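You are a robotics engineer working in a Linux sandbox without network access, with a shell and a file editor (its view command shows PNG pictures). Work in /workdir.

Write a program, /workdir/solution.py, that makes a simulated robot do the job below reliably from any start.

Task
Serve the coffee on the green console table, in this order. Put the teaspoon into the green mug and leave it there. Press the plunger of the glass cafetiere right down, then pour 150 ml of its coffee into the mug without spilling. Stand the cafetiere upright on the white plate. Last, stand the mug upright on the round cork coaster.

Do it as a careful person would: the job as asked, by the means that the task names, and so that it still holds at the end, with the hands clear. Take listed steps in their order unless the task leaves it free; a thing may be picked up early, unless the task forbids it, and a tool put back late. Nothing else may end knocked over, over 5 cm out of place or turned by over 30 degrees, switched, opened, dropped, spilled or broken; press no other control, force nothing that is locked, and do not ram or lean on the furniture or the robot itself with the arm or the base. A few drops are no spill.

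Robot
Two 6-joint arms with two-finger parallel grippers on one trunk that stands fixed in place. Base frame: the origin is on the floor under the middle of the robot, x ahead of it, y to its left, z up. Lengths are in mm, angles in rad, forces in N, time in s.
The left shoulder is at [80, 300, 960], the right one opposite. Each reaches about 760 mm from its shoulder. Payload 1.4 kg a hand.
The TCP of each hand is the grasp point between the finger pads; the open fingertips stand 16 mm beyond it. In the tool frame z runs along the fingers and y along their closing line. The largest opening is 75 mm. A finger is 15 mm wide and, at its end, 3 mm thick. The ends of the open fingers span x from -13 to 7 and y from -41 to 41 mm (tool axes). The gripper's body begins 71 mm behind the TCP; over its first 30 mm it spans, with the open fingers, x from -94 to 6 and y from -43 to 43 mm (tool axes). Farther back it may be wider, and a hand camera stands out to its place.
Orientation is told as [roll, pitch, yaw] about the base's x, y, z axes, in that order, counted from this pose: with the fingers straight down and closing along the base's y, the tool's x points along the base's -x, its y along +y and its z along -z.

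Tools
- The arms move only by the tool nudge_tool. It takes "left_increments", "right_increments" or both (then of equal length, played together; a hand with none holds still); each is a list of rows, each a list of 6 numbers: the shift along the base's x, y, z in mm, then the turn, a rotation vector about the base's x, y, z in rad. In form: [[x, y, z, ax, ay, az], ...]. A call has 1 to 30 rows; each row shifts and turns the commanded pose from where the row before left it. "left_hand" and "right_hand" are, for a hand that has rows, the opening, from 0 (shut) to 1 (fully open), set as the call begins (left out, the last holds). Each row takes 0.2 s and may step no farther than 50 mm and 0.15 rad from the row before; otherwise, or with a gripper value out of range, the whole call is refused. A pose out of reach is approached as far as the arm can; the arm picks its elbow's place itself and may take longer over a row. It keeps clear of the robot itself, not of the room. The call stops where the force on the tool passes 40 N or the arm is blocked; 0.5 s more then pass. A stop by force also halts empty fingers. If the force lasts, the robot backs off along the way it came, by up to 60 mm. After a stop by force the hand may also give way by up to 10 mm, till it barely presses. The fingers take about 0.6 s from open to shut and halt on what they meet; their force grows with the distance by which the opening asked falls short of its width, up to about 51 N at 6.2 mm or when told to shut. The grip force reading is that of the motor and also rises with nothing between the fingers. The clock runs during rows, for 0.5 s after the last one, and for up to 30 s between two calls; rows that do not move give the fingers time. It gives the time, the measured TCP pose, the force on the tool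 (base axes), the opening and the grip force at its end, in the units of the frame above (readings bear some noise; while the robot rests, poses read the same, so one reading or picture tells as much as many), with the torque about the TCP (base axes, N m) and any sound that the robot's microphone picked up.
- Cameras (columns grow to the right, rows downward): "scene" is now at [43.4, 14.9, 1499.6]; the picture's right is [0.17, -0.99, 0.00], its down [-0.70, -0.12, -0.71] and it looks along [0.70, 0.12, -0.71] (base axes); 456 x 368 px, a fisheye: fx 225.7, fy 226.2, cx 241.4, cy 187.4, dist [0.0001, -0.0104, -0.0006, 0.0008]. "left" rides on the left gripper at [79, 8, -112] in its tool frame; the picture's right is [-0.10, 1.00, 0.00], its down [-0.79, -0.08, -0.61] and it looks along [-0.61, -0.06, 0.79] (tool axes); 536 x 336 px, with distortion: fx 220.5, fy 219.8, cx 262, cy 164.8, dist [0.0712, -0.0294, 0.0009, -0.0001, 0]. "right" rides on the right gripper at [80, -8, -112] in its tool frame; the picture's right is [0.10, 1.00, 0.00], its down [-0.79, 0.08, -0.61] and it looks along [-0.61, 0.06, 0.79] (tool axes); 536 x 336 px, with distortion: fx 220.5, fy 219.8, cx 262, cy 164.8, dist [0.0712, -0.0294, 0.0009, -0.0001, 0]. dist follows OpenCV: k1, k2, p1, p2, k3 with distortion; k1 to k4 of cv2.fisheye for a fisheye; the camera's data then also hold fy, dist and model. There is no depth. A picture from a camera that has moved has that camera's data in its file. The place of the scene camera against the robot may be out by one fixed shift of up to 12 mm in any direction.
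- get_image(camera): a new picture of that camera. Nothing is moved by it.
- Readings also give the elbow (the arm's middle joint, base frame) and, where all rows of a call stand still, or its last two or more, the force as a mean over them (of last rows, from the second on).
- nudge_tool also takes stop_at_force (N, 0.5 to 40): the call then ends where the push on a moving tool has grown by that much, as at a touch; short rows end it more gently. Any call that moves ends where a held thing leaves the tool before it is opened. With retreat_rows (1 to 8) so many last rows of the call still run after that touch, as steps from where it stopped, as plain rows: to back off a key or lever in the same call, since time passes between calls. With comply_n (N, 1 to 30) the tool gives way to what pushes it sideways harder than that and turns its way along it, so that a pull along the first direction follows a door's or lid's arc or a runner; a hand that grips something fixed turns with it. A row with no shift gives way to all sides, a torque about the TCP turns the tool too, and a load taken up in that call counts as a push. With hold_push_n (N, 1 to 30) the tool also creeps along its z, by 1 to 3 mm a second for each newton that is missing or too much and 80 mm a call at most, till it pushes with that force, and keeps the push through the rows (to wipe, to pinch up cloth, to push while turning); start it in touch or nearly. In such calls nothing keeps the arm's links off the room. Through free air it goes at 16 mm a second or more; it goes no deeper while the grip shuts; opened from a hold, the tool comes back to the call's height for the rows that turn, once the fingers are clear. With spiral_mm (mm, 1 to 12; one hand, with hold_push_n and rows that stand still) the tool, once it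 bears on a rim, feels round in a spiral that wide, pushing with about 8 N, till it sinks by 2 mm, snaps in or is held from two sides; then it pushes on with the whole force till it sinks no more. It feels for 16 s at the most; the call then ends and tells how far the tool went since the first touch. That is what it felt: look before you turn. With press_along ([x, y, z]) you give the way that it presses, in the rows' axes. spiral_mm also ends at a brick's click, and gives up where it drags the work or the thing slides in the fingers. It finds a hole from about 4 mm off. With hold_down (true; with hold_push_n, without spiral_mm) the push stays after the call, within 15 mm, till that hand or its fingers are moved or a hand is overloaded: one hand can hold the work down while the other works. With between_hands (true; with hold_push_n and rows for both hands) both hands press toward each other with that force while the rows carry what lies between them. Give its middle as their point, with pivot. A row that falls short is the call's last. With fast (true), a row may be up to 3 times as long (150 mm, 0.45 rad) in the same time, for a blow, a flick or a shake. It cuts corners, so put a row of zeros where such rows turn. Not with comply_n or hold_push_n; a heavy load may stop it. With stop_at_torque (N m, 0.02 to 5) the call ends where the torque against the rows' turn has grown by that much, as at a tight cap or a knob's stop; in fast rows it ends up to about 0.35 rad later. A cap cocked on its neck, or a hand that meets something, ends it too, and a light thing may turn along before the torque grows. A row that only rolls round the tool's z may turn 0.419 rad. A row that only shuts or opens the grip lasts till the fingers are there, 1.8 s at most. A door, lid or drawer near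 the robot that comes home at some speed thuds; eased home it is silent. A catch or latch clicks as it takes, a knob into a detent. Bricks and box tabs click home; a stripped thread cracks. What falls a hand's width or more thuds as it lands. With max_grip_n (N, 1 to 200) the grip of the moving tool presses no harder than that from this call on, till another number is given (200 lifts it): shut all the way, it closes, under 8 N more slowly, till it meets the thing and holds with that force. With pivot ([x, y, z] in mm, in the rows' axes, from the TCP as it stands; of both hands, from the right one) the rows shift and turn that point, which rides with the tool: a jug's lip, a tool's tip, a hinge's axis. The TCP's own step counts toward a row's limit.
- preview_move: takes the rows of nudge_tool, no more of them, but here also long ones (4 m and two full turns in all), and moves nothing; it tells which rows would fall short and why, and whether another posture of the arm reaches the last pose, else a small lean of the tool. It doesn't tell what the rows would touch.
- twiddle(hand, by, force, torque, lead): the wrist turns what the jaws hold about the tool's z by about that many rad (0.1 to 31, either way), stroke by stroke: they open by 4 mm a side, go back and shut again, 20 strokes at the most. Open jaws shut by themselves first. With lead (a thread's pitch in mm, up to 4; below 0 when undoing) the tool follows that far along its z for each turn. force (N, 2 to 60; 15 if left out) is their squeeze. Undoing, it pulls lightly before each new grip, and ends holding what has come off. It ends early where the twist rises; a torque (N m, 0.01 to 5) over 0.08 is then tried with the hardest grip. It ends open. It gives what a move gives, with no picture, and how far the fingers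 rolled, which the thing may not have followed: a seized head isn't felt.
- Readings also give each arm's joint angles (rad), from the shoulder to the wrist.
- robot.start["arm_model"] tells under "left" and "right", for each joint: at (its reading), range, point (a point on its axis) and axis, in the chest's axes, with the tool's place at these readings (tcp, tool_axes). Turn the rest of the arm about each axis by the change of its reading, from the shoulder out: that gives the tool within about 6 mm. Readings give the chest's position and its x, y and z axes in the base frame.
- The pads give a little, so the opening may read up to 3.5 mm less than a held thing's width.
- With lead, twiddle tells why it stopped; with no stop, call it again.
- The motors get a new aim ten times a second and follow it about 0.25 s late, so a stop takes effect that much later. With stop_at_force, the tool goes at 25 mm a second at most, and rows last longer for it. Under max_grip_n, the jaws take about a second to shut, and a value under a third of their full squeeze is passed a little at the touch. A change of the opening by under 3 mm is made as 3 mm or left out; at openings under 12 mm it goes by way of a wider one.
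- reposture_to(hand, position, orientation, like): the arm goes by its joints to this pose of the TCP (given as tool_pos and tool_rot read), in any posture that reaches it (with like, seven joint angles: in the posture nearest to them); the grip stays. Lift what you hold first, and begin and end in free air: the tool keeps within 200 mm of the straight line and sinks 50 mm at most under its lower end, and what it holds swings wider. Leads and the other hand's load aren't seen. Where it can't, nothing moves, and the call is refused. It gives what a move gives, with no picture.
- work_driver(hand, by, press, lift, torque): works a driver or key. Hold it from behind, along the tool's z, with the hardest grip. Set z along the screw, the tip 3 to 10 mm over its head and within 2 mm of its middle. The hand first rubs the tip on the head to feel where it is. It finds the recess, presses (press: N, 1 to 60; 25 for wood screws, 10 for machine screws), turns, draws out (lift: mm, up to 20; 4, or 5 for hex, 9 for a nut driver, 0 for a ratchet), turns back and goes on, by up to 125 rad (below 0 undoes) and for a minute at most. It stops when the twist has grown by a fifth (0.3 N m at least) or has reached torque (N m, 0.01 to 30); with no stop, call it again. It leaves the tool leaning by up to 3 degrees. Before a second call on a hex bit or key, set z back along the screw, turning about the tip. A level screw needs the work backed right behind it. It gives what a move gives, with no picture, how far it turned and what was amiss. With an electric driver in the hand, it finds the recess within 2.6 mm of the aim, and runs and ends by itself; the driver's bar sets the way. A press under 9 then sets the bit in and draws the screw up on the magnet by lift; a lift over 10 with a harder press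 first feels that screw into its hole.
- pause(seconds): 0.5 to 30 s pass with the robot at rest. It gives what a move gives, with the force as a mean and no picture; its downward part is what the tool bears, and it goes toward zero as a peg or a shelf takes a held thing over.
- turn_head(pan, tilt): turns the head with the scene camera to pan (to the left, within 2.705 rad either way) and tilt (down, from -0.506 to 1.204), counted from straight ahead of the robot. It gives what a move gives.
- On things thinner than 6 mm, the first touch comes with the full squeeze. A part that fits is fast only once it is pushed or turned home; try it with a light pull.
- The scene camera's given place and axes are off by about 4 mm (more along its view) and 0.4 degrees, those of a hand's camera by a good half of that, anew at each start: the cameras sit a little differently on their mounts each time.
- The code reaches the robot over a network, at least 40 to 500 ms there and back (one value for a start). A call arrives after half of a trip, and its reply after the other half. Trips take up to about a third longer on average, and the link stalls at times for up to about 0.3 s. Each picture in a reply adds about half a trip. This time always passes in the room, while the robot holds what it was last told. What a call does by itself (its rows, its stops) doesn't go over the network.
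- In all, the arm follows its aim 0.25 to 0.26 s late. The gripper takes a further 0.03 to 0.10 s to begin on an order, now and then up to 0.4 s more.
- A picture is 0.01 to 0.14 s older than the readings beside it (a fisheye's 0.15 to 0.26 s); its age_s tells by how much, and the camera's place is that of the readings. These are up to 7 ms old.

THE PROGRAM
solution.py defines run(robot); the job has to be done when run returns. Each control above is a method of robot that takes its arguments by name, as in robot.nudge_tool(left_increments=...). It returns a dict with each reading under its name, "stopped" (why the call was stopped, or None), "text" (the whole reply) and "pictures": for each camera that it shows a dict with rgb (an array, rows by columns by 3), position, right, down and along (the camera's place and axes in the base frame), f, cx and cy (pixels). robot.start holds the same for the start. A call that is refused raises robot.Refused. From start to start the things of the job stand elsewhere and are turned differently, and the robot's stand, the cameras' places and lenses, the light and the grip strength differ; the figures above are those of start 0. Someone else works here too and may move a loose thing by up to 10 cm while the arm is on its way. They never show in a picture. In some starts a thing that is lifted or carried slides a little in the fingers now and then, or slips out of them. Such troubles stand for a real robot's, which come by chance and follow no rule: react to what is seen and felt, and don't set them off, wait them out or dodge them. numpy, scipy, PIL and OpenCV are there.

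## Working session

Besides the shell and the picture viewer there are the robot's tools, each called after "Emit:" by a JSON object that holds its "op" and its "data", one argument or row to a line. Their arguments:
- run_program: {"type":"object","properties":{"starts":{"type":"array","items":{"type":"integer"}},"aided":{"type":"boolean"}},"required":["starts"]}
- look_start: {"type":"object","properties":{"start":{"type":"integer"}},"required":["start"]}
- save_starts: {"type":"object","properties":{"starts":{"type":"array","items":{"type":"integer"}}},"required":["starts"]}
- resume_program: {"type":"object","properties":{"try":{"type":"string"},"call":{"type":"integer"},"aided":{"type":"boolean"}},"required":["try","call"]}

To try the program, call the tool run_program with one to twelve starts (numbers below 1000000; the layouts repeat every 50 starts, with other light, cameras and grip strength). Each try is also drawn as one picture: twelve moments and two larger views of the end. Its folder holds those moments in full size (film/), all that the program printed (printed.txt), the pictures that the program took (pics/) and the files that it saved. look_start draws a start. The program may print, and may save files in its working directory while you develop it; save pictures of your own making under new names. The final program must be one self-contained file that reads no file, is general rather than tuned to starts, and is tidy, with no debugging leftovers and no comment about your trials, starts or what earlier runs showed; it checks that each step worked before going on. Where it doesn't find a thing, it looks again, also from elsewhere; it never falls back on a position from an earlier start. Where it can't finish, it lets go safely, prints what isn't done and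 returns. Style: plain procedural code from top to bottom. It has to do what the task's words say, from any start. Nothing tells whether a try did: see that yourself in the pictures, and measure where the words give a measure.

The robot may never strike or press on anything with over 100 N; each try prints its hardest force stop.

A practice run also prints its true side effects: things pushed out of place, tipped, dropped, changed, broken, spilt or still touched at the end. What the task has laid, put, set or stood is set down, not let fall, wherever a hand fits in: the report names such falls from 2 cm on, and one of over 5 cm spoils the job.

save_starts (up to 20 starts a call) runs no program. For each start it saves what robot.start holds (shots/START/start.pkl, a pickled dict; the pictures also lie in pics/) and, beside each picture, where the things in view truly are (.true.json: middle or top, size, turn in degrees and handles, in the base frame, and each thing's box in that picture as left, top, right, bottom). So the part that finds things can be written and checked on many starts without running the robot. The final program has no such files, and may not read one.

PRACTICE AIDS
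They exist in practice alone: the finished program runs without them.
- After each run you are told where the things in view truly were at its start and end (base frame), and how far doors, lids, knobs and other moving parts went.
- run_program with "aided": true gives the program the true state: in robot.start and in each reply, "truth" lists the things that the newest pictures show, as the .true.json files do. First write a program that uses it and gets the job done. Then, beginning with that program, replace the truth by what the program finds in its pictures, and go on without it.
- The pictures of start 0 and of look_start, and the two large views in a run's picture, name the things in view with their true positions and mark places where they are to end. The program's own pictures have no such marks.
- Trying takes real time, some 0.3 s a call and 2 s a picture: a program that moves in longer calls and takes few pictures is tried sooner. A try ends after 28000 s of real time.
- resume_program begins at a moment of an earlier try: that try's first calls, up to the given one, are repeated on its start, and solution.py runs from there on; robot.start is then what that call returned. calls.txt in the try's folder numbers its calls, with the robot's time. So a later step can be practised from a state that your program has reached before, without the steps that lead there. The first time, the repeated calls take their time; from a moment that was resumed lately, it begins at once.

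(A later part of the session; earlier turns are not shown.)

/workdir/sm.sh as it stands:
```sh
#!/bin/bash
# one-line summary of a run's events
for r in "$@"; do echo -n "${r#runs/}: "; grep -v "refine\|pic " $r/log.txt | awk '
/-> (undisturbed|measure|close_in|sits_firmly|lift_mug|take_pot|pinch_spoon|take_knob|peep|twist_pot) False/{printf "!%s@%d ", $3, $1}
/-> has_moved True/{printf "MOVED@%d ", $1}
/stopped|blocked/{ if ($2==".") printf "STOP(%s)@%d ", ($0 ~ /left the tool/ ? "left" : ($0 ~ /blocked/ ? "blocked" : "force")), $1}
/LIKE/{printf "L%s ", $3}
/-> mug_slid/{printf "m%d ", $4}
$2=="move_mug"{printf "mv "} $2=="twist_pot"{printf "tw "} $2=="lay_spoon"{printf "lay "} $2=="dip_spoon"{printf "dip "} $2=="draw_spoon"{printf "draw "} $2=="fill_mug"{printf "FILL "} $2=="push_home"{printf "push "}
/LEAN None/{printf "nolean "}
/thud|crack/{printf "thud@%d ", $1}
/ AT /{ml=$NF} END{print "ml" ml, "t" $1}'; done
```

```bash
cd /workdir; ls; wc src/*.py; ./sm.sh runs/037* | cut -c1-400
```

```text
__pycache__
build.sh
common.py
cs.py
dv.py
e.py
e1.py
e2.py
e3.py
ed.py
elib.py
err1.py
err2.py
fr.py
kin0.py
kp.py
lg.sh
lib0.py
lv.py
mont.py
ov.py
ov2.py
pics
pl.sh
resume.txt
rp.py
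runs
shots
sim.py
sim1.py
sm.sh
sol_023.py
solution.py
src
src_024
src_029
src_031
src_036
srch.py
start0
t.py
t10.py
t11.py
t12.py
t13.py
t14.py
t15.py
t16.py
t17.py
t18.py
t19.py
t2.py
t20.py
t21.py
t22.py
t23.py
t24.py
t25.py
t26.py
t27.py
t28.py
t29.py
t3.py
t30.py
t31.py
t32.py
t33.py
t34.py
t4.py
t5.py
t6.py
t7.py
t8.py
t9.py
tab.py
uw.py
v
vis0.py
vw.py
   21    49  1398 src/collect.py
   92   725  5326 src/dev.py
  180  1011  6924 src/p1.py
  379  2638 19721 src/p2.py
  211  1384 10152 src/p3.py
  460  3063 21929 src/p4.py
  391  2503 18885 src/p5.py
  187  1120  8197 src/p6.py
   48   255  2272 src/p9.py
    3     7    64 src/x0.py
   15    64   486 src/x1.py
   31   173  1450 src/x2.py
   16   103   845 src/x3.py
   19   192  1389 src/x4.py
 2053 13287 99038 total
037_start106: dip push STOP(blocked)@92 tw L0.79 FILL L0.84 L0.75 m-4 m-3 ml152 t307.9
037_start110: dip push tw L0.72 FILL L0.93 L0.58 m-1 ml158 t300.3
037_start115: dip push STOP(blocked)@96 tw L0.88 FILL L0.96 L0.96 m-2 m-2 ml148 t383.0
037_start116: dip push mv m2 tw L0.79 FILL L0.94 L0.78 m-2 m-2 ml165 t413.1
037_start117: dip STOP(left)@43 nolean nolean dip push STOP(blocked)@125 mv !lift_mug@167 mv m-4 tw L0.77 FILL L0.94 L0.83 m-4 m-3 ml147 t446.9
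037_start118: dip push STOP(blocked)@87 tw tw L0.84 FILL L0.89 L0.87 ml162 t315.2
037_start120: dip push mv m0 tw STOP(left)@179 tw STOP(left)@214 tw STOP(left)@246 tw STOP(left)@282 tw L0.92 FILL L0.96 L0.96 m-2 m-4 ml147 t539.5
037_start121: STOP(left)@43 dip push STOP(blocked)@129 mv !lift_mug@171 mv m0 tw L0.93 FILL L0.91 L0.66 m-6 m-6 ml143 t488.8
037_start122: dip push mv m2 tw tw L0.76 FILL L0.89 L0.68 m0 m0 ml159 t424.3
037_start127: dip push mv m-1 L0.68 FILL L0.98 L0.62 ml149 t274.0
037_start128: dip push STOP(blocked)@94 tw L0.71 FILL L0.95 L0.58 m4 m9 mv m-1 mv m-10 mv STOP(left)@536 mv STOP(left)@609 !lift_mug@612 mv m-1 mv m0 mv m-2 ml153 t777.8
037_start129: dip push STOP(blocked)@85 mv m-2 L0.76 FILL L0.95 L0.97 m-3 m-3 ml155 t306.4
```

```bash
cd /workdir; cat src/p5.py
```

```text
# ---------------------------------------------------------------- the plunger

KNOB_GAP = 52.0
KNOB_RETREAT = np.array([0.0, 0.0, -70.0])
POT_GAP = 41.0
POT_GRIP = (np.array([95.0, 11.0, 72.0]), aim(90 * DEG, 18 * DEG))      # from the side, one finger inside the handle
POT_STANDOFFS = [np.array([0.0, -95.0, 20.0]), np.array([0.0, -45.0, 4.0])]
POT_LOAD = (8.7, (np.array([3.0, 0.0, 75.0]) - POT_GRIP[0]) @ POT_GRIP[1])


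def knob_pose(s, height, heading, pitch):
    """The tool on the knob. Fingers that point upward to reach it come level as it sinks toward the lid."""
    return place(s, "pot") + (height + 2) * UP, aim(heading, max(pitch, (2 - 0.2 * (height - KNOB_DOWN)) * DEG))


def knob_ease(s, hand, heading, pitch, pot_yaw):
    """How easily the hand comes up to the knob this way and takes it down, with the cafetiere turned so."""
    middle = place(s, "pot")[:2]
    solids = np.vstack([obstacles(s, ["pot"]), cylinders("pot", np.r_[middle, pot_yaw])[3:], [*middle, 50, TABLE + 182, 0]])
    poses = [knob_pose(s, height, heading, pitch) for height in np.unique(np.linspace(s.knob, KNOB_DOWN, 3))]
    return ease(hand, poses + [shifted(poses[0], poses[0][1] @ KNOB_RETREAT)], solids, KNOB_GAP)


def knob_ways(s):
    """For each hand and pitch, a run of headings from which it might take the knob."""
    for hand, pitch in product(SIDE, np.array([16, 8, 24, 0, -10, -22]) * DEG):
        if pitch >= 0 or s.knob > KNOB_DOWN:
            yield hand, pitch, bearing(place(s, "pot") - shoulder(hand)) + np.arange(-70, 71, 10) * DEG


def knob_height(s, views):
    heights = np.arange(KNOB_DOWN - 4, KNOB_UP + 5, 2.0)
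    return heights[np.argmax([scores(s, views, "pot", knob_outline(h), s.x[None, SLOT["pot"]])[0] for h in heights])]


def take_knob(s, hand, heading, pitch):
    grip = compose(inverse(thing_pose(s, "pot")), knob_pose(s, s.knob, heading, pitch))
    if not close_in(s, hand, "pot", grip, [grip[1] @ KNOB_RETREAT], KNOB_GAP):
        return False
    slide(s, hand, knob_pose(s, s.knob, heading, pitch), 15)
    settle(s, hand)
    if 17 < set_fingers(s, hand, 0) < 30:
        return True
    s.handled.add("pot")
    let_go(s, hand, KNOB_GAP, KNOB_RETREAT)
    return False


def push_home(s, hand, heading, pitch):
    """Take the knob down, pushing harder step by step till it sinks no more. Gives how far it went."""
    arm, top = s.arm[hand], true_pose(s, hand)[0][2]
    poses = [knob_pose(s, height, heading, pitch) for height in np.linspace(s.knob, KNOB_DOWN, 21)[1:]]
    arm.centre, bottom = np.zeros(3), poses[-1]
    follow(s, hand, poses, -np.minimum(np.arange(len(poses)) + 1.0, 3.0))
    for push in np.arange(5.0, 24.0, 2.0):
        height = true_pose(s, hand)[0][2]
        stopped = follow(s, hand, [bottom] * 5, [0.5 - push] + [-push] * 4)
        now = true_pose(s, hand)[0][2]
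        if (stopped or height - now < 1.5) and now < bottom[0][2] + 10:
            break
    sunk = top - true_pose(s, hand)[0][2]
    follow(s, hand, [bottom] * 2, [arm.weight / 2, 0.0])
    return sunk


def press_plunger(s):
    """One attempt at pressing the plunger right down."""
    plans = [(knob_ease(s, hand, heading, pitch, yaw(s, "pot")) - 0.2 * abs(heading - headings.mean()), hand, heading, pitch)
             for hand, pitch, headings in knob_ways(s) for heading in headings]
    _, hand, heading, pitch = max(plans, key=lambda plan: plan[0])
    if not take_knob(s, hand, heading, pitch):
        return False
    s.knob = max(KNOB_DOWN, s.knob - push_home(s, hand, heading, pitch))
    let_go(s, hand, KNOB_GAP, KNOB_RETREAT)
    s.knob = knob_height(s, [take(s, hand)])
    if s.knob < KNOB_DOWN + 6:
        s.knob = KNOB_DOWN
    s.handled.add("pot")
    return s.knob == KNOB_DOWN


def pot_grip_ease(s, pot_yaw, spots=None):
    """How easily the right hand could take the cafetiere by its handle and lift it, were it turned so."""
    frame, solids = (place(s, "pot"), spin(UP * pot_yaw)), obstacles(s, ["pot"], spots)
    poses = [compose(frame, shifted(POT_GRIP, shift)) for shift in POT_STANDOFFS + [0 * UP]]
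    return min(ease("right", poses, solids, POT_GAP, 10), ease("right", [shifted(poses[-1], 25 * UP)], solids, 12, 10, POT_LOAD))


def best_twist(s, spots=None):
    """(cost, angle): by how much the cafetiere should be turned on the spot so that its handle can be taken."""
    now, middle, solids, best = yaw(s, "pot"), place(s, "pot"), obstacles(s, ["pot"], spots), (np.inf, 0.0)
    spare = pot_grip_ease(s, now, spots)
    if spare > 0.5 and abs(wrap(now + 90 * DEG)) < 60 * DEG:
        return 1 - spare, 0.0

    def handle_room(angle):
        handle = np.array(cylinders("pot", np.r_[middle[:2], angle])[3:])
        return room_around(np.c_[handle[:, :2], handle[:, 4] + handle[:, 2] + middle[2] - TABLE, handle[:, 2]], solids)

    for goal, sense in product(np.arange(-140, -39, 10) * DEG, (1, -1)):
        angle, spare = sense * ((sense * (goal - now)) % (2 * np.pi)), pot_grip_ease(s, goal, spots)
        cost = 0.5 + abs(angle) / 4 + 2 * (1 - spare) + (goal + 95 * DEG) ** 2
        if spare > 0.1 and cost < best[0]:
            rooms = [handle_room(a) for a in now + np.linspace(0, angle, 2 + int(abs(angle) / 0.15))]
            if min(rooms) > min(6, rooms[0] - 2):
                best = (cost, angle)
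    return best


def twist_pot(s, angle):
    """Turn the cafetiere on the spot by its pressed knob, in one stroke toward this angle."""
    best = (-np.inf, None)
    for hand, pitch, headings in knob_ways(s):
        headings = headings[::int(np.sign(angle))]
        for i, first in enumerate(headings[:-1]):
            spare = 1.0
            for heading in headings[i:i + 9]:
                stroke = np.clip(heading - first, -abs(angle), abs(angle))
                spare = min(spare, knob_ease(s, hand, first + stroke, pitch, yaw(s, "pot") + stroke))
                if spare < 0.3:
                    break
                merit = abs(stroke) + 0.4 * spare - 0.1 * abs(first + stroke / 2 - headings.mean())
                if merit > best[0] and stroke:
                    best = (merit, (hand, pitch, first, stroke))
                if abs(stroke) >= abs(angle):
                    break
    if best[1] is None or not take_knob(s, best[1][0], best[1][2], best[1][1]):
        return False
    hand, pitch, first, stroke = best[1]
    slide(s, hand, knob_pose(s, KNOB_DOWN - 2, first + stroke, pitch), turn=0.07)
    s.x[SLOT["pot"]][2] += stroke
    let_go(s, hand, KNOB_GAP, KNOB_RETREAT)
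    s.handled.add("pot")
    return True


# ---------------------------------------------------------------- carrying

MUG_GAP = 36.0
MUG_RETREAT = np.array([-15.0, 0.0, -65.0])
LETTING_GO = {"mug": (MUG_GAP, MUG_RETREAT), "pot": (POT_GAP, POT_STANDOFFS[0] @ POT_GRIP[1])}
HELD_GAP = {"mug": (2.0, 12.0), "pot": (7.0, 17.0)}
DROOP = {"mug": 0.5, "pot": 0.045}      # how far a thing tips in the fingers, in rad per N m
LIFT = {"mug": 20.0, "pot": 26.0, "coaster": 22.0, "plate": 42.0}       # to carry a thing, or to bring it over one


def hold(s, hand, name, grip, load):
    """Note that a hand has gripped a thing, whose load (weight and centre) will tip it a little in the fingers."""
    arm, torque = s.arm[hand], load[0] * np.cross(UP, grip[1] @ load[1]) / 1000
    s.held, arm.home, arm.planned, (arm.load, arm.centre) = name, s.x[SLOT[name]].copy(), grip, load
    arm.grip, arm.squeeze = (grip[0], spin(-DROOP[name] * torque) @ grip[1]), s.reading[hand + "_gripper_force"]


def still_holds(s, hand):
    return HELD_GAP[s.held][0] < finger_gap(s, hand) < HELD_GAP[s.held][1]


def holds_tight(s, hand):
    return still_holds(s, hand) and s.reading[hand + "_gripper_force"] > 0.7 * s.arm[hand].squeeze


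def held_frame(s, hand):
    return compose(true_pose(s, hand), inverse(s.arm[hand].grip))


def spot_of(frame):
    return np.r_[frame[0][:2], bearing(frame[1][:, 1]) - np.pi / 2]


def mug_slid(s, hand):
    """See by the hand's camera how the mug hangs in the fingers, and allow for that at its foot. Gives how far it slid."""
    arm, view, tcp = s.arm[hand], take(s, hand), true_pose(s, hand)[0]
    arm.grip = arm.planned[0], arm.grip[1]
    camera, (origin, axes) = camera_pose(view, s.x), held_frame(s, hand)

    def layout(step):
        turn = spin(6 * DEG * step[3:])
        return camera, [(tcp + 4.0 * step[:3] + turn @ (origin - tcp), turn @ axes)]

    step = fit(s, view, {"mug": mug_outline()}, layout, 6)[0]
    shift = np.clip((origin - layout(step)[1][0][0]) @ axes, -25, 25)
    arm.grip = shifted(arm.grip, shift)
    return shift[2]


def pot_unmoved(s, hand):
    """Whether the hand's camera shows the cafetiere's upper half as it did at the last look."""
    before, s.arm[hand].view = s.arm[hand].view, take(s, hand)
    corners = project(before, compose(POT_GRIP, before.mount), np.array([(30, -40, 85), (-25, -40, 165)]))
    (left, top), (right, bottom) = np.sort(corners, 0).astype(int)
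    old, new = (np.gradient(cv2.GaussianBlur(view.shades[LIGHT], (0, 0), 1.5), axis=0)[top:bottom, left:right]
                for view in (before, s.arm[hand].view))
    old, new = (np.clip(np.nan_to_num(edges), -0.06, 0.06) for edges in (old[14:-14, 14:-14], new))
    return cv2.matchTemplate(new, old, cv2.TM_CCORR_NORMED).max() > 0.35


def sits_firmly(s, hand):
    """Whether the held thing is still where it was gripped. A picture that tells otherwise time after time is not believed."""
    unmoved = mug_slid(s, hand) < 8 and finger_gap(s, hand) > 4 if s.held == "mug" else pot_unmoved(s, hand)
    s.regrips = 0 if unmoved else s.regrips + 1
    return unmoved or s.regrips > 5


def haul(s, hand, frames):
    """Lead the held thing through frames, taking up its weight first. False if the arm did not follow or the grip gives."""
    if not still_holds(s, hand):
        return False
    arm, weights = s.arm[hand], None
    poses = [compose(frame, arm.grip) for frame in frames]
    if not arm.weight:
        poses = [between_poses(arm.goal, poses[0], share) for share in (0.1, 0.25, 0.45, 0.7)] + poses
        weights = arm.load * np.minimum(np.arange(1, len(poses) + 1) / 4, 1)
    stopped = follow(s, hand, poses, weights)
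    s.x[SLOT[s.held]], s.base[s.held] = spot_of(held_frame(s, hand)), held_frame(s, hand)[0][2]
    return not stopped and pose_error(s, hand) < 45 and holds_tight(s, hand)


def low_way(s, hand, end, lift):
    """The frames of the roomiest way to take the held thing to a spot, just above the table; None if none is clear."""
    solids, other, best = obstacles(s, [s.held]), balls_now(s, other_hand(hand)), (-22.0, None)
    start = s.x[SLOT[s.held]]
    end = np.r_[end[:2], start[2] + wrap(end[2] - start[2])]
    aside = np.cross(UP, unit((end - start) * [1, 1, 0]))
    for offset, share in product((0, 40, -40, 80, -80, 120, -120, 170, -170), (0.5, 0.2, 0.8)):
        via = start + [share, share, 1] * (end - start) + offset * aside
        if offset and not bare_table(s, via, 35):
            continue
        spots = resample(np.array([start, via, end]) * [1, 1, 150], 15) / [1, 1, 150]
        frames = [(np.r_[spot[:2], TABLE + lift], spin(UP * spot[2])) for spot in spots]
        rooms = np.array([min(room_beside(s.held, spot, lift - 10, solids),
                              room_around(other - [0, 0, lift, 0], np.array(cylinders(s.held, spot, s.knob))),
                              25 * ease(hand, [compose(frame, s.arm[hand].grip)], solids, 12, 25, other=other))
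                          for spot, frame in zip(spots, frames)])
        room = np.min(rooms - np.minimum(20, np.minimum(rooms[0], rooms[-1])))
        if room > best[0]:
            best = (room, frames)
        if room > -2:
            break
    return best[1]


def carry(s, hand, end, lift):
    """Take the held thing to just above a spot, checking the grip before it passes over anything. Whether it got there."""
    arm, solids = s.arm[hand], obstacles(s, [s.held])
    way = end is not None and low_way(s, hand, end, lift)
    if not way:
        return False
    clear = list(takewhile(lambda frame: room_beside(s.held, spot_of(frame), 0, solids) > 8, way))
    if len(clear) < len(way):
        halt = max([0] + [i for i, frame in enumerate(clear) if give(hand, compose(frame, arm.grip), (arm.load, arm.centre)) < 75])
        if not (haul(s, hand, way[:halt + 1]) and sits_firmly(s, hand)):
            return False
        way = way[halt + 1:]
    if not haul(s, hand, way):
        return False
    settle(s, hand, 3)
    return holds_tight(s, hand)


def set_down(s, hand, spot):
    """Lower the held thing onto the spot below it and let that take its weight over."""
    if s.held == "mug":
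        mug_slid(s, hand)
    arm, frame = s.arm[hand], frame_at(s, spot)
    low, standing = compose(frame, arm.grip), compose(frame, (arm.grip[0], arm.planned[1]))
    above = shifted(low, max(8.0, arm.goal[0][2] - low[0][2] - 10) * UP)
    down, shares = line(arm.goal, above, 7) + line(above, low, 7), np.array([0.2, 0.4, 0.6, 0.8, 1.0, 1.0])
    poses = down + [between_poses(low, standing, share) for share in shares]
    follow(s, hand, poses, [arm.weight] * len(down) + list(arm.weight * (1 - shares)))
    s.x[SLOT[s.held]], s.base[s.held], arm.weight = spot, frame[0][2], 0.0


def release(s, hand):
    """Let go of the held thing. If it is still in the air, stand it down first: here, or else where it came from."""
    arm, name = s.arm[hand], s.held
    if arm.weight and still_holds(s, hand):
        here = s.x[SLOT[name]].copy()
        if room_beside(name, here, 20 * (floor_at(s, here) > TABLE), obstacles(s, [name])) < 0:
            haul(s, hand, low_way(s, hand, arm.home, LIFT["plate"]) or [frame_at(s, here, LIFT[name])])
        if still_holds(s, hand):
            set_down(s, hand, s.x[SLOT[name]].copy())
    let_go(s, hand, *LETTING_GO[name])


def stand_on(s, hand, name, plan):
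    """Take the held thing to the plate or the coaster and stand it there, at the spot that a plan gives."""
    for _ in range(2):
        spot = plan()
        if not carry(s, hand, spot, LIFT[name]):
            break
        if not has_moved(s, name):
            set_down(s, hand, spot)
            break
    release(s, hand)


# ---------------------------------------------------------------- moving the mug

def sticking_out(s):
    """The bearings of the mug's handle and of the spoon's stem, in the mug's frame."""
    return np.array([0.0, s.lean or 0.0])


def mug_grips(s):
    """(cost, grip) for the pinches on the mug's rim with which the left hand can take it."""
    frame, solids, found = thing_pose(s, "mug"), obstacles(s, ["mug"]), []
    natural = bearing(frame[0] - shoulder("left")) - yaw(s, "mug")
    for offset, side, pitch in product(np.arange(-60, 61, 15) * DEG, (1, -1), np.array([48, 35, 60, 24]) * DEG):
        where = natural + offset + side * np.pi / 2
        grip = 40.5 * toward(where) + 92 * UP, aim(natural + offset, pitch)
        behind = wrap(sticking_out(s) - where) * side       # the fingers come in from this side
        crowded = np.max(ramp(np.abs(behind - 10 * DEG), 75 * DEG, 45 * DEG))
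        poses = [compose(frame, shifted(grip, shift)) for shift in (0 * UP, grip[1] @ MUG_RETREAT)]
        spare = ease("left", poses, solids, MUG_GAP)
        if spare > 0.15 and crowded < 1:
            found.append((2 * crowded + 1 - spare + (offset / 2) ** 2 + abs(pitch - 48 * DEG), grip))
    return by_cost(found)


def mug_move_ease(s, grip, spot):
    """How easily the left hand could stand the mug at a spot with this grip."""
    frame, solids = frame_at(s, spot), obstacles(s, ["mug", "coaster"])
    poses = [compose(frame, shifted(grip, shift)) for shift in (0 * UP, grip[1] @ MUG_RETREAT)]
    return min(ease("left", poses, solids, MUG_GAP), room_beside("mug", spot, 0, solids) / 15)


def lift_mug(s, grip):
    """Take the mug by its rim and lift it a little. Whether the left hand has it."""
    if not close_in(s, "left", "mug", grip, [grip[1] @ MUG_RETREAT + 15 * UP], MUG_GAP):
        return False
    origin, axes = frame = thing_pose(s, "mug")
    slide(s, "left", compose(frame, shifted(grip, -25 * grip[1][:, 2])), 15)
    settle(s, "left", 3.5)
    slide(s, "left", compose(frame, grip), 9)
    set_fingers(s, "left", 0)
    hold(s, "left", "mug", grip, (3.4 + 0.0098 * s.poured, (np.array([3.0, 0.0, 45.0]) - grip[0]) @ grip[1]))
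    if haul(s, "left", [(np.r_[origin[:2], TABLE + LIFT["mug"]], axes)]):
        settle(s, "left", 5, 1)
        return True
    release(s, "left")
    return False


def best_mug_move(s, keep_off=()):
    """(cost, grip, spot) for standing the mug where it can be filled and lets the cafetiere be taken."""
    now, grips, solids, spots = s.x[SLOT["mug"]], mug_grips(s)[:16], np.vstack([obstacles(s, ["mug"]), *keep_off]), []
    for x, y in product(range(400, 626, 25), range(-88, 361, 28)):
        if bare_table(s, np.array([x, y]), 62):
            for turn in np.arange(-90, 91, 30) * DEG:
                spot = np.array([x, y, now[2] + turn])
                room = room_beside("mug", spot, 0, solids)
                if room > 15 and length(spot - now) > 20:
                    spots.append((min(best_pour(s, spot)[0], 9.0) + length(spot[:2] - now[:2]) / 200 + 0.2 * abs(turn)
                                  + ramp(room, 45, 15), spot))
    best = (np.inf, None, None)
    for cost, spot in by_cost(spots)[:120]:
        if cost < best[0] - 0.5:
            cost_of_move, grip = cheapest((own + 4 * (1 - mug_move_ease(s, grip, spot)), grip) for own, grip in grips)
            if cost_of_move < 4 and cost + cost_of_move < best[0]:
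                total = cost + cost_of_move + best_twist(s, {"mug": spot})[0]
                best = (total, grip, spot) if total < best[0] else best
    return best


def move_mug(s, move):
    _, grip, spot = move
    if grip and lift_mug(s, grip):
        if carry(s, "left", spot, LIFT["mug"]):
            set_down(s, "left", spot)
        release(s, "left")


def coaster_spot(s, grip):
    """(cost, spot) for standing the mug on the coaster with this grip."""
    spots = {turn: np.r_[place(s, "coaster")[:2], yaw(s, "mug") + turn] for turn in np.arange(-90, 91, 15) * DEG}
    eases = {turn: mug_move_ease(s, grip, spot) for turn, spot in spots.items()}
    return cheapest((4 * (1 - eases[turn]) + 0.1 * abs(turn), spots[turn]) for turn in spots if eases[turn] > -0.2)


def mug_onto_coaster(s):
    """One attempt at standing the mug on the coaster, unless it stands there."""
    if length(place(s, "coaster")[:2] - place(s, "mug")[:2]) < 14:
        return True
    grip = cheapest((cost + coaster_spot(s, grip)[0], grip) for cost, grip in mug_grips(s))[1]
    if grip is None:
        move_mug(s, best_mug_move(s))
    elif lift_mug(s, grip):
        stand_on(s, "left", "coaster", lambda: coaster_spot(s, grip)[1])
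    return False
```

```bash
cd /workdir; cat src/p6.py src/p9.py
```

```text
# ---------------------------------------------------------------- pouring

LIP = np.array([-46.0, 0.0, 167.0])
WANTED_ML, ENOUGH_ML, RUN_ON_ML = 150.0, 140.0, 4.0
FIRST_TILT, LAST_TILT = 45 * DEG, 92 * DEG
EASY_SIDE = -125 * DEG      # with its handle this way, the upright cafetiere bends the wrist little


def pouring_frame(mug, side, tilt):
    """The cafetiere's frame when it is tilted so far toward the mug from this side (the bearing of its handle)."""
    axes, early = spin(UP * side) @ spin(-EY * tilt), ramp(tilt, FIRST_TILT, 0)
    out, height = 20 + 57 * early, max(LIFT["pot"] + 167 * np.cos(tilt), 112 + 45 * np.cos(tilt))
    return mug + out * toward(side) + height * UP - axes @ LIP, axes @ spin(UP * (EASY_SIDE - side) * early)


def best_pour(s, spot):
    """(cost, side) of the best way to pour into the mug, were it standing at this spot."""
    mug, best = np.r_[spot[:2], TABLE], (np.inf, None)
    solids = obstacles(s, ["pot", "mug"])
    for side in np.arange(-125, -64, 10) * DEG:
        frames = [pouring_frame(mug, side, tilt) for tilt in (0, FIRST_TILT, 88 * DEG)]
        poses = [compose(frame, POT_GRIP) for frame in frames]
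        crowded = np.max(ramp(np.abs(wrap(spot[2] + sticking_out(s) - side)), 85 * DEG, 50 * DEG))
        bend = max(give("right", poses[0], POT_LOAD) - 5, give("right", poses[1], POT_LOAD))
        cost = 2 * crowded + (side + 95 * DEG) ** 2 + 3 * ramp(bend, 58, 74)
        if crowded < 1 and cost < best[0]:
            spare = ease("right", poses, solids, 12, 20, POT_LOAD)
            spare = min(spare, room_beside("pot", np.r_[frames[0][0][:2], EASY_SIDE], 10, solids) / 15)
            if spare > 0.2:
                best = min(best, (cost + 2 * (1 - spare), side))
    return best


def place_mug(s):
    """See to it that the mug stands where it can be filled and lets the cafetiere be taken. True if it did before."""
    cost_of_staying = best_pour(s, s.x[SLOT["mug"]])[0] + best_twist(s)[0]
    if cost_of_staying < 2.5:
        return True
    move = best_mug_move(s)
    if move[0] + 0.5 >= cost_of_staying:
        return cost_of_staying < np.inf
    move_mug(s, move)
    return False


def face_handle(s):
    """Turn the cafetiere till the right hand can take its handle. True if it could before."""
    cost, angle = best_twist(s)
    if angle:
        twist_pot(s, angle)
    return cost < np.inf and not angle


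def take_pot(s):
    """Grip the cafetiere's handle. Whether the right hand has it."""
    if not close_in(s, "right", "pot", POT_GRIP, POT_STANDOFFS, POT_GAP):
        return False
    settle(s, "right")
    slide(s, "right", compose(thing_pose(s, "pot"), POT_GRIP), 9)
    settle(s, "right", 4, 1)
    set_fingers(s, "right", 0)
    hold(s, "right", "pot", POT_GRIP, (POT_LOAD[0] - 0.0098 * s.poured, POT_LOAD[1]))
    s.arm["right"].view = take(s, "right")
    return still_holds(s, "right")


def tilting(s, side, start, end):
    """The cafetiere's frames from one tilt (left out) to another, over the mug."""
    tilts = np.linspace(start, end, max(4, int(abs(end - start) / (4.5 * DEG))) + 1)[1:]
    return [pouring_frame(place(s, "mug"), side, tilt) for tilt in tilts]


def pouring_spot(s, side):
    return np.r_[pouring_frame(place(s, "mug"), side, 0)[0][:2], EASY_SIDE]


def way_to_mug(s):
    """(side, frames): how to bring the held cafetiere up to the mug; None if that is barred."""
    side = best_pour(s, s.x[SLOT["mug"]])[1]
    way = side and low_way(s, "right", pouring_spot(s, side), LIFT["pot"])
    return way and (side, way)


def pouring_balls(s, side, way):
    """Balls that cover the right arm and the cafetiere on their way to the mug and all through the pour."""
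    balls = []
    for frame in (way + tilting(s, side, 0, LAST_TILT))[::3]:
        balls += [arm_balls("right", joints_for("right", compose(frame, POT_GRIP)), 12),
                  np.c_[frame[0] + np.outer([150, KNOB_DOWN], frame[1][:, 2]), [62, 14]]]
    return np.vstack(balls)


def watch_pour(s):
    """Note how full the mug is and where the knob is over it. False if either does not show or the cafetiere has slid."""
    arm, view = s.arm["right"], take(s, "left")
    mug, frame = mug_in_view(s, view), held_frame(s, "right")
    if mug is None:
        return False
    poured = coffee_in_mug(s, view, mug)
    arm.weight, s.poured = arm.weight - 0.0098 * (poured - s.poured), poured
    knob = "knob", knob_outline(KNOB_DOWN, 16), shifted(frame, mug - place(s, "mug"))
    slid, strength = find_part(s, view, *knob, 22.0, 0.15)
    if strength > 0.4 and length(slid) > 28:
        return False
    slid, strength = find_part(s, view, *knob, 10.0)
    if strength > 0.3 and length(slid) > 6:
        arm.grip = shifted(arm.grip, -0.5 * slid @ frame[1])
    return strength > 0.25


def pour_on(s, side, tilt):
    """Tilt the cafetiere on from this tilt, in ever smaller steps, till the mug has its coffee. Gives the last tilt."""
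    before = [s.poured] * 2
    while tilt < LAST_TILT and (watch_pour(s) or watch_pour(s)):
        missing, gain = WANTED_ML - RUN_ON_ML - s.poured, max(0.0, (s.poured - before[-2]) / 2)
        before.append(s.poured)
        if missing < 0.5 + 0.3 * gain:
            break
        if pose_error(s, "right") > 9:
            learn_trim(s, "right")
        start, tilt = tilt, tilt + np.clip((missing - gain) / 60, 0.12, 1.3) * DEG
        if not haul(s, "right", tilting(s, side, start, tilt)):
            break
    return tilt


def fill_mug(s, side):
    """Pour, hold back and read the level once it is calm; top up if that is short. Gives the last tilt."""
    tilt = FIRST_TILT
    if not haul(s, "right", tilting(s, side, 0, tilt)):
        return tilt
    settle(s, "right", 4, 2)
    for _ in range(3):
        tilt = pour_on(s, side, tilt)
        if tilt == FIRST_TILT:
            break
        back, s.drained = max(FIRST_TILT, tilt - 14 * DEG), tilt >= LAST_TILT
        haul(s, "right", tilting(s, side, tilt, back))
        s.reading = s.robot.pause(seconds=2.5)
        if not watch_pour(s) or s.poured > ENOUGH_ML + 2 or s.drained:
            return back
        tilt -= 0.5 * DEG
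        haul(s, "right", tilting(s, side, back, tilt - 4 * DEG) + tilting(s, side, tilt - 4 * DEG, tilt))
    return tilt


def plate_spot(s):
    """The spot on the plate at which the right arm holds the cafetiere most easily; None if it cannot get there."""
    solids, plans = obstacles(s, ["pot"]), []
    for angle in np.arange(-160, -39, 10) * DEG:
        spot = np.r_[(place(s, "plate") - 5 * toward(angle))[:2], angle]        # its foot hangs a little toward the handle
        poses = [compose(frame_at(s, spot, lift), shifted(POT_GRIP, shift))
                 for lift, shift in ((30, 0 * UP), (0, 0 * UP), (0, POT_STANDOFFS[0]))]
        spare = min(ease("right", poses[:1], solids, 12, 10, POT_LOAD), ease("right", poses, solids, POT_GAP, 10))
        if spare > -0.5:
            plans.append((give("right", poses[0], POT_LOAD) / 30 - 2 * spare, spot))
    return cheapest(plans)[1]


def pour_coffee(s):
    """One attempt at the pour or at what it needs first; the cafetiere goes on to the plate in the same grip."""
    if s.drained or not (place_mug(s) and face_handle(s)):
        return False
    plan = take_pot(s) and way_to_mug(s)
    plan = plan and peep(s, -20 * DEG, pouring_balls(s, *plan)) and way_to_mug(s)
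    if plan and haul(s, "right", plan[1]) and sits_firmly(s, "right"):
        arm, side = s.arm["right"], plan[0]
        grip, tilt = arm.grip, fill_mug(s, side)
        arm.grip, arm.load = grip, arm.weight
        if haul(s, "right", tilting(s, side, tilt, 0)) and s.poured > ENOUGH_ML and sits_firmly(s, "right"):
            stand_on(s, "right", "plate", lambda: plate_spot(s))
    if s.held:
        release(s, "right")
    return s.poured > ENOUGH_ML


def pot_onto_plate(s):
    """One attempt at standing the cafetiere on the plate, unless it stands there."""
    if length(place(s, "plate")[:2] - place(s, "pot")[:2]) < 20:
        return True
    if face_handle(s) and take_pot(s):
        stand_on(s, "right", "plate", lambda: plate_spot(s))
    if s.held:
        release(s, "right")
    return False


# ---------------------------------------------------------------- the job

def begin(robot):
    """The program's state, with both hands raised from the table."""
    start = robot.start
    s = SimpleNamespace(robot=robot, reading=start, x=np.zeros(len(SPREAD)), cov=np.diag(SPREAD ** 2), known=set(),
                        handled=set(), held=None, seen={}, missed={}, base=dict.fromkeys(THINGS, TABLE), knob=KNOB_UP, lean=None,
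                        poured=0.0, drained=False, regrips=0, detours=0, pan=None, front=np.inf, clutter=np.zeros((0, 5)), views=[], first_views=[], mount={}, arm={})
    for hand in SIDE:
        pose = read_pose(start, hand)
        s.mount[hand] = compose(inverse(pose), camera_as_read(start["pictures"][hand]))
        s.arm[hand] = SimpleNamespace(command=pose, goal=pose, trim=np.zeros(6), way=np.zeros(6), weight=0.0, load=0.0,
                                      centre=np.zeros(3), grip=None, planned=None, home=None, view=None, squeeze=0.0, balls=NO_BALLS)
    for hand in SIDE:
        x, y, z = s.arm[hand].goal[0]
        slide(s, hand, (np.array([x - 15, y, max(z, TABLE + 108)]), aim(0, 72 * DEG)), 30)
    s.first_views = [take(s, hand) for hand in SIDE]
    return s


def serve(s):
    """The last step's attempt: it ends only when one look shows the cafetiere and the mug in their places."""
    return pot_onto_plate(s) and mug_onto_coaster(s)


def achieve(s, attempt, tries):
    """Look at the table and make an attempt, again and again till it tells that its step is done."""
    for _ in range(tries):
        if not (survey(s) or survey(s)):
            return False
        if attempt(s):
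            return True
    return False


def run(robot):
    s = begin(robot)
    steps = [(spoon_into_mug, 8, "the teaspoon is not in the mug"), (press_plunger, 6, "the plunger is not pressed down"),
             (pour_coffee, 14, "the 150 ml are not poured"), (pot_onto_plate, 8, "the cafetiere is not on the plate"),
             (serve, 8, "the mug is not on the coaster")]
    for i, (attempt, tries, _) in enumerate(steps):
        if not achieve(s, attempt, tries):
            print("Not done: " + "; ".join(step[2] for step in steps[i:]) + ".")
            break
    for hand in SIDE:
        rest(s, hand)
```

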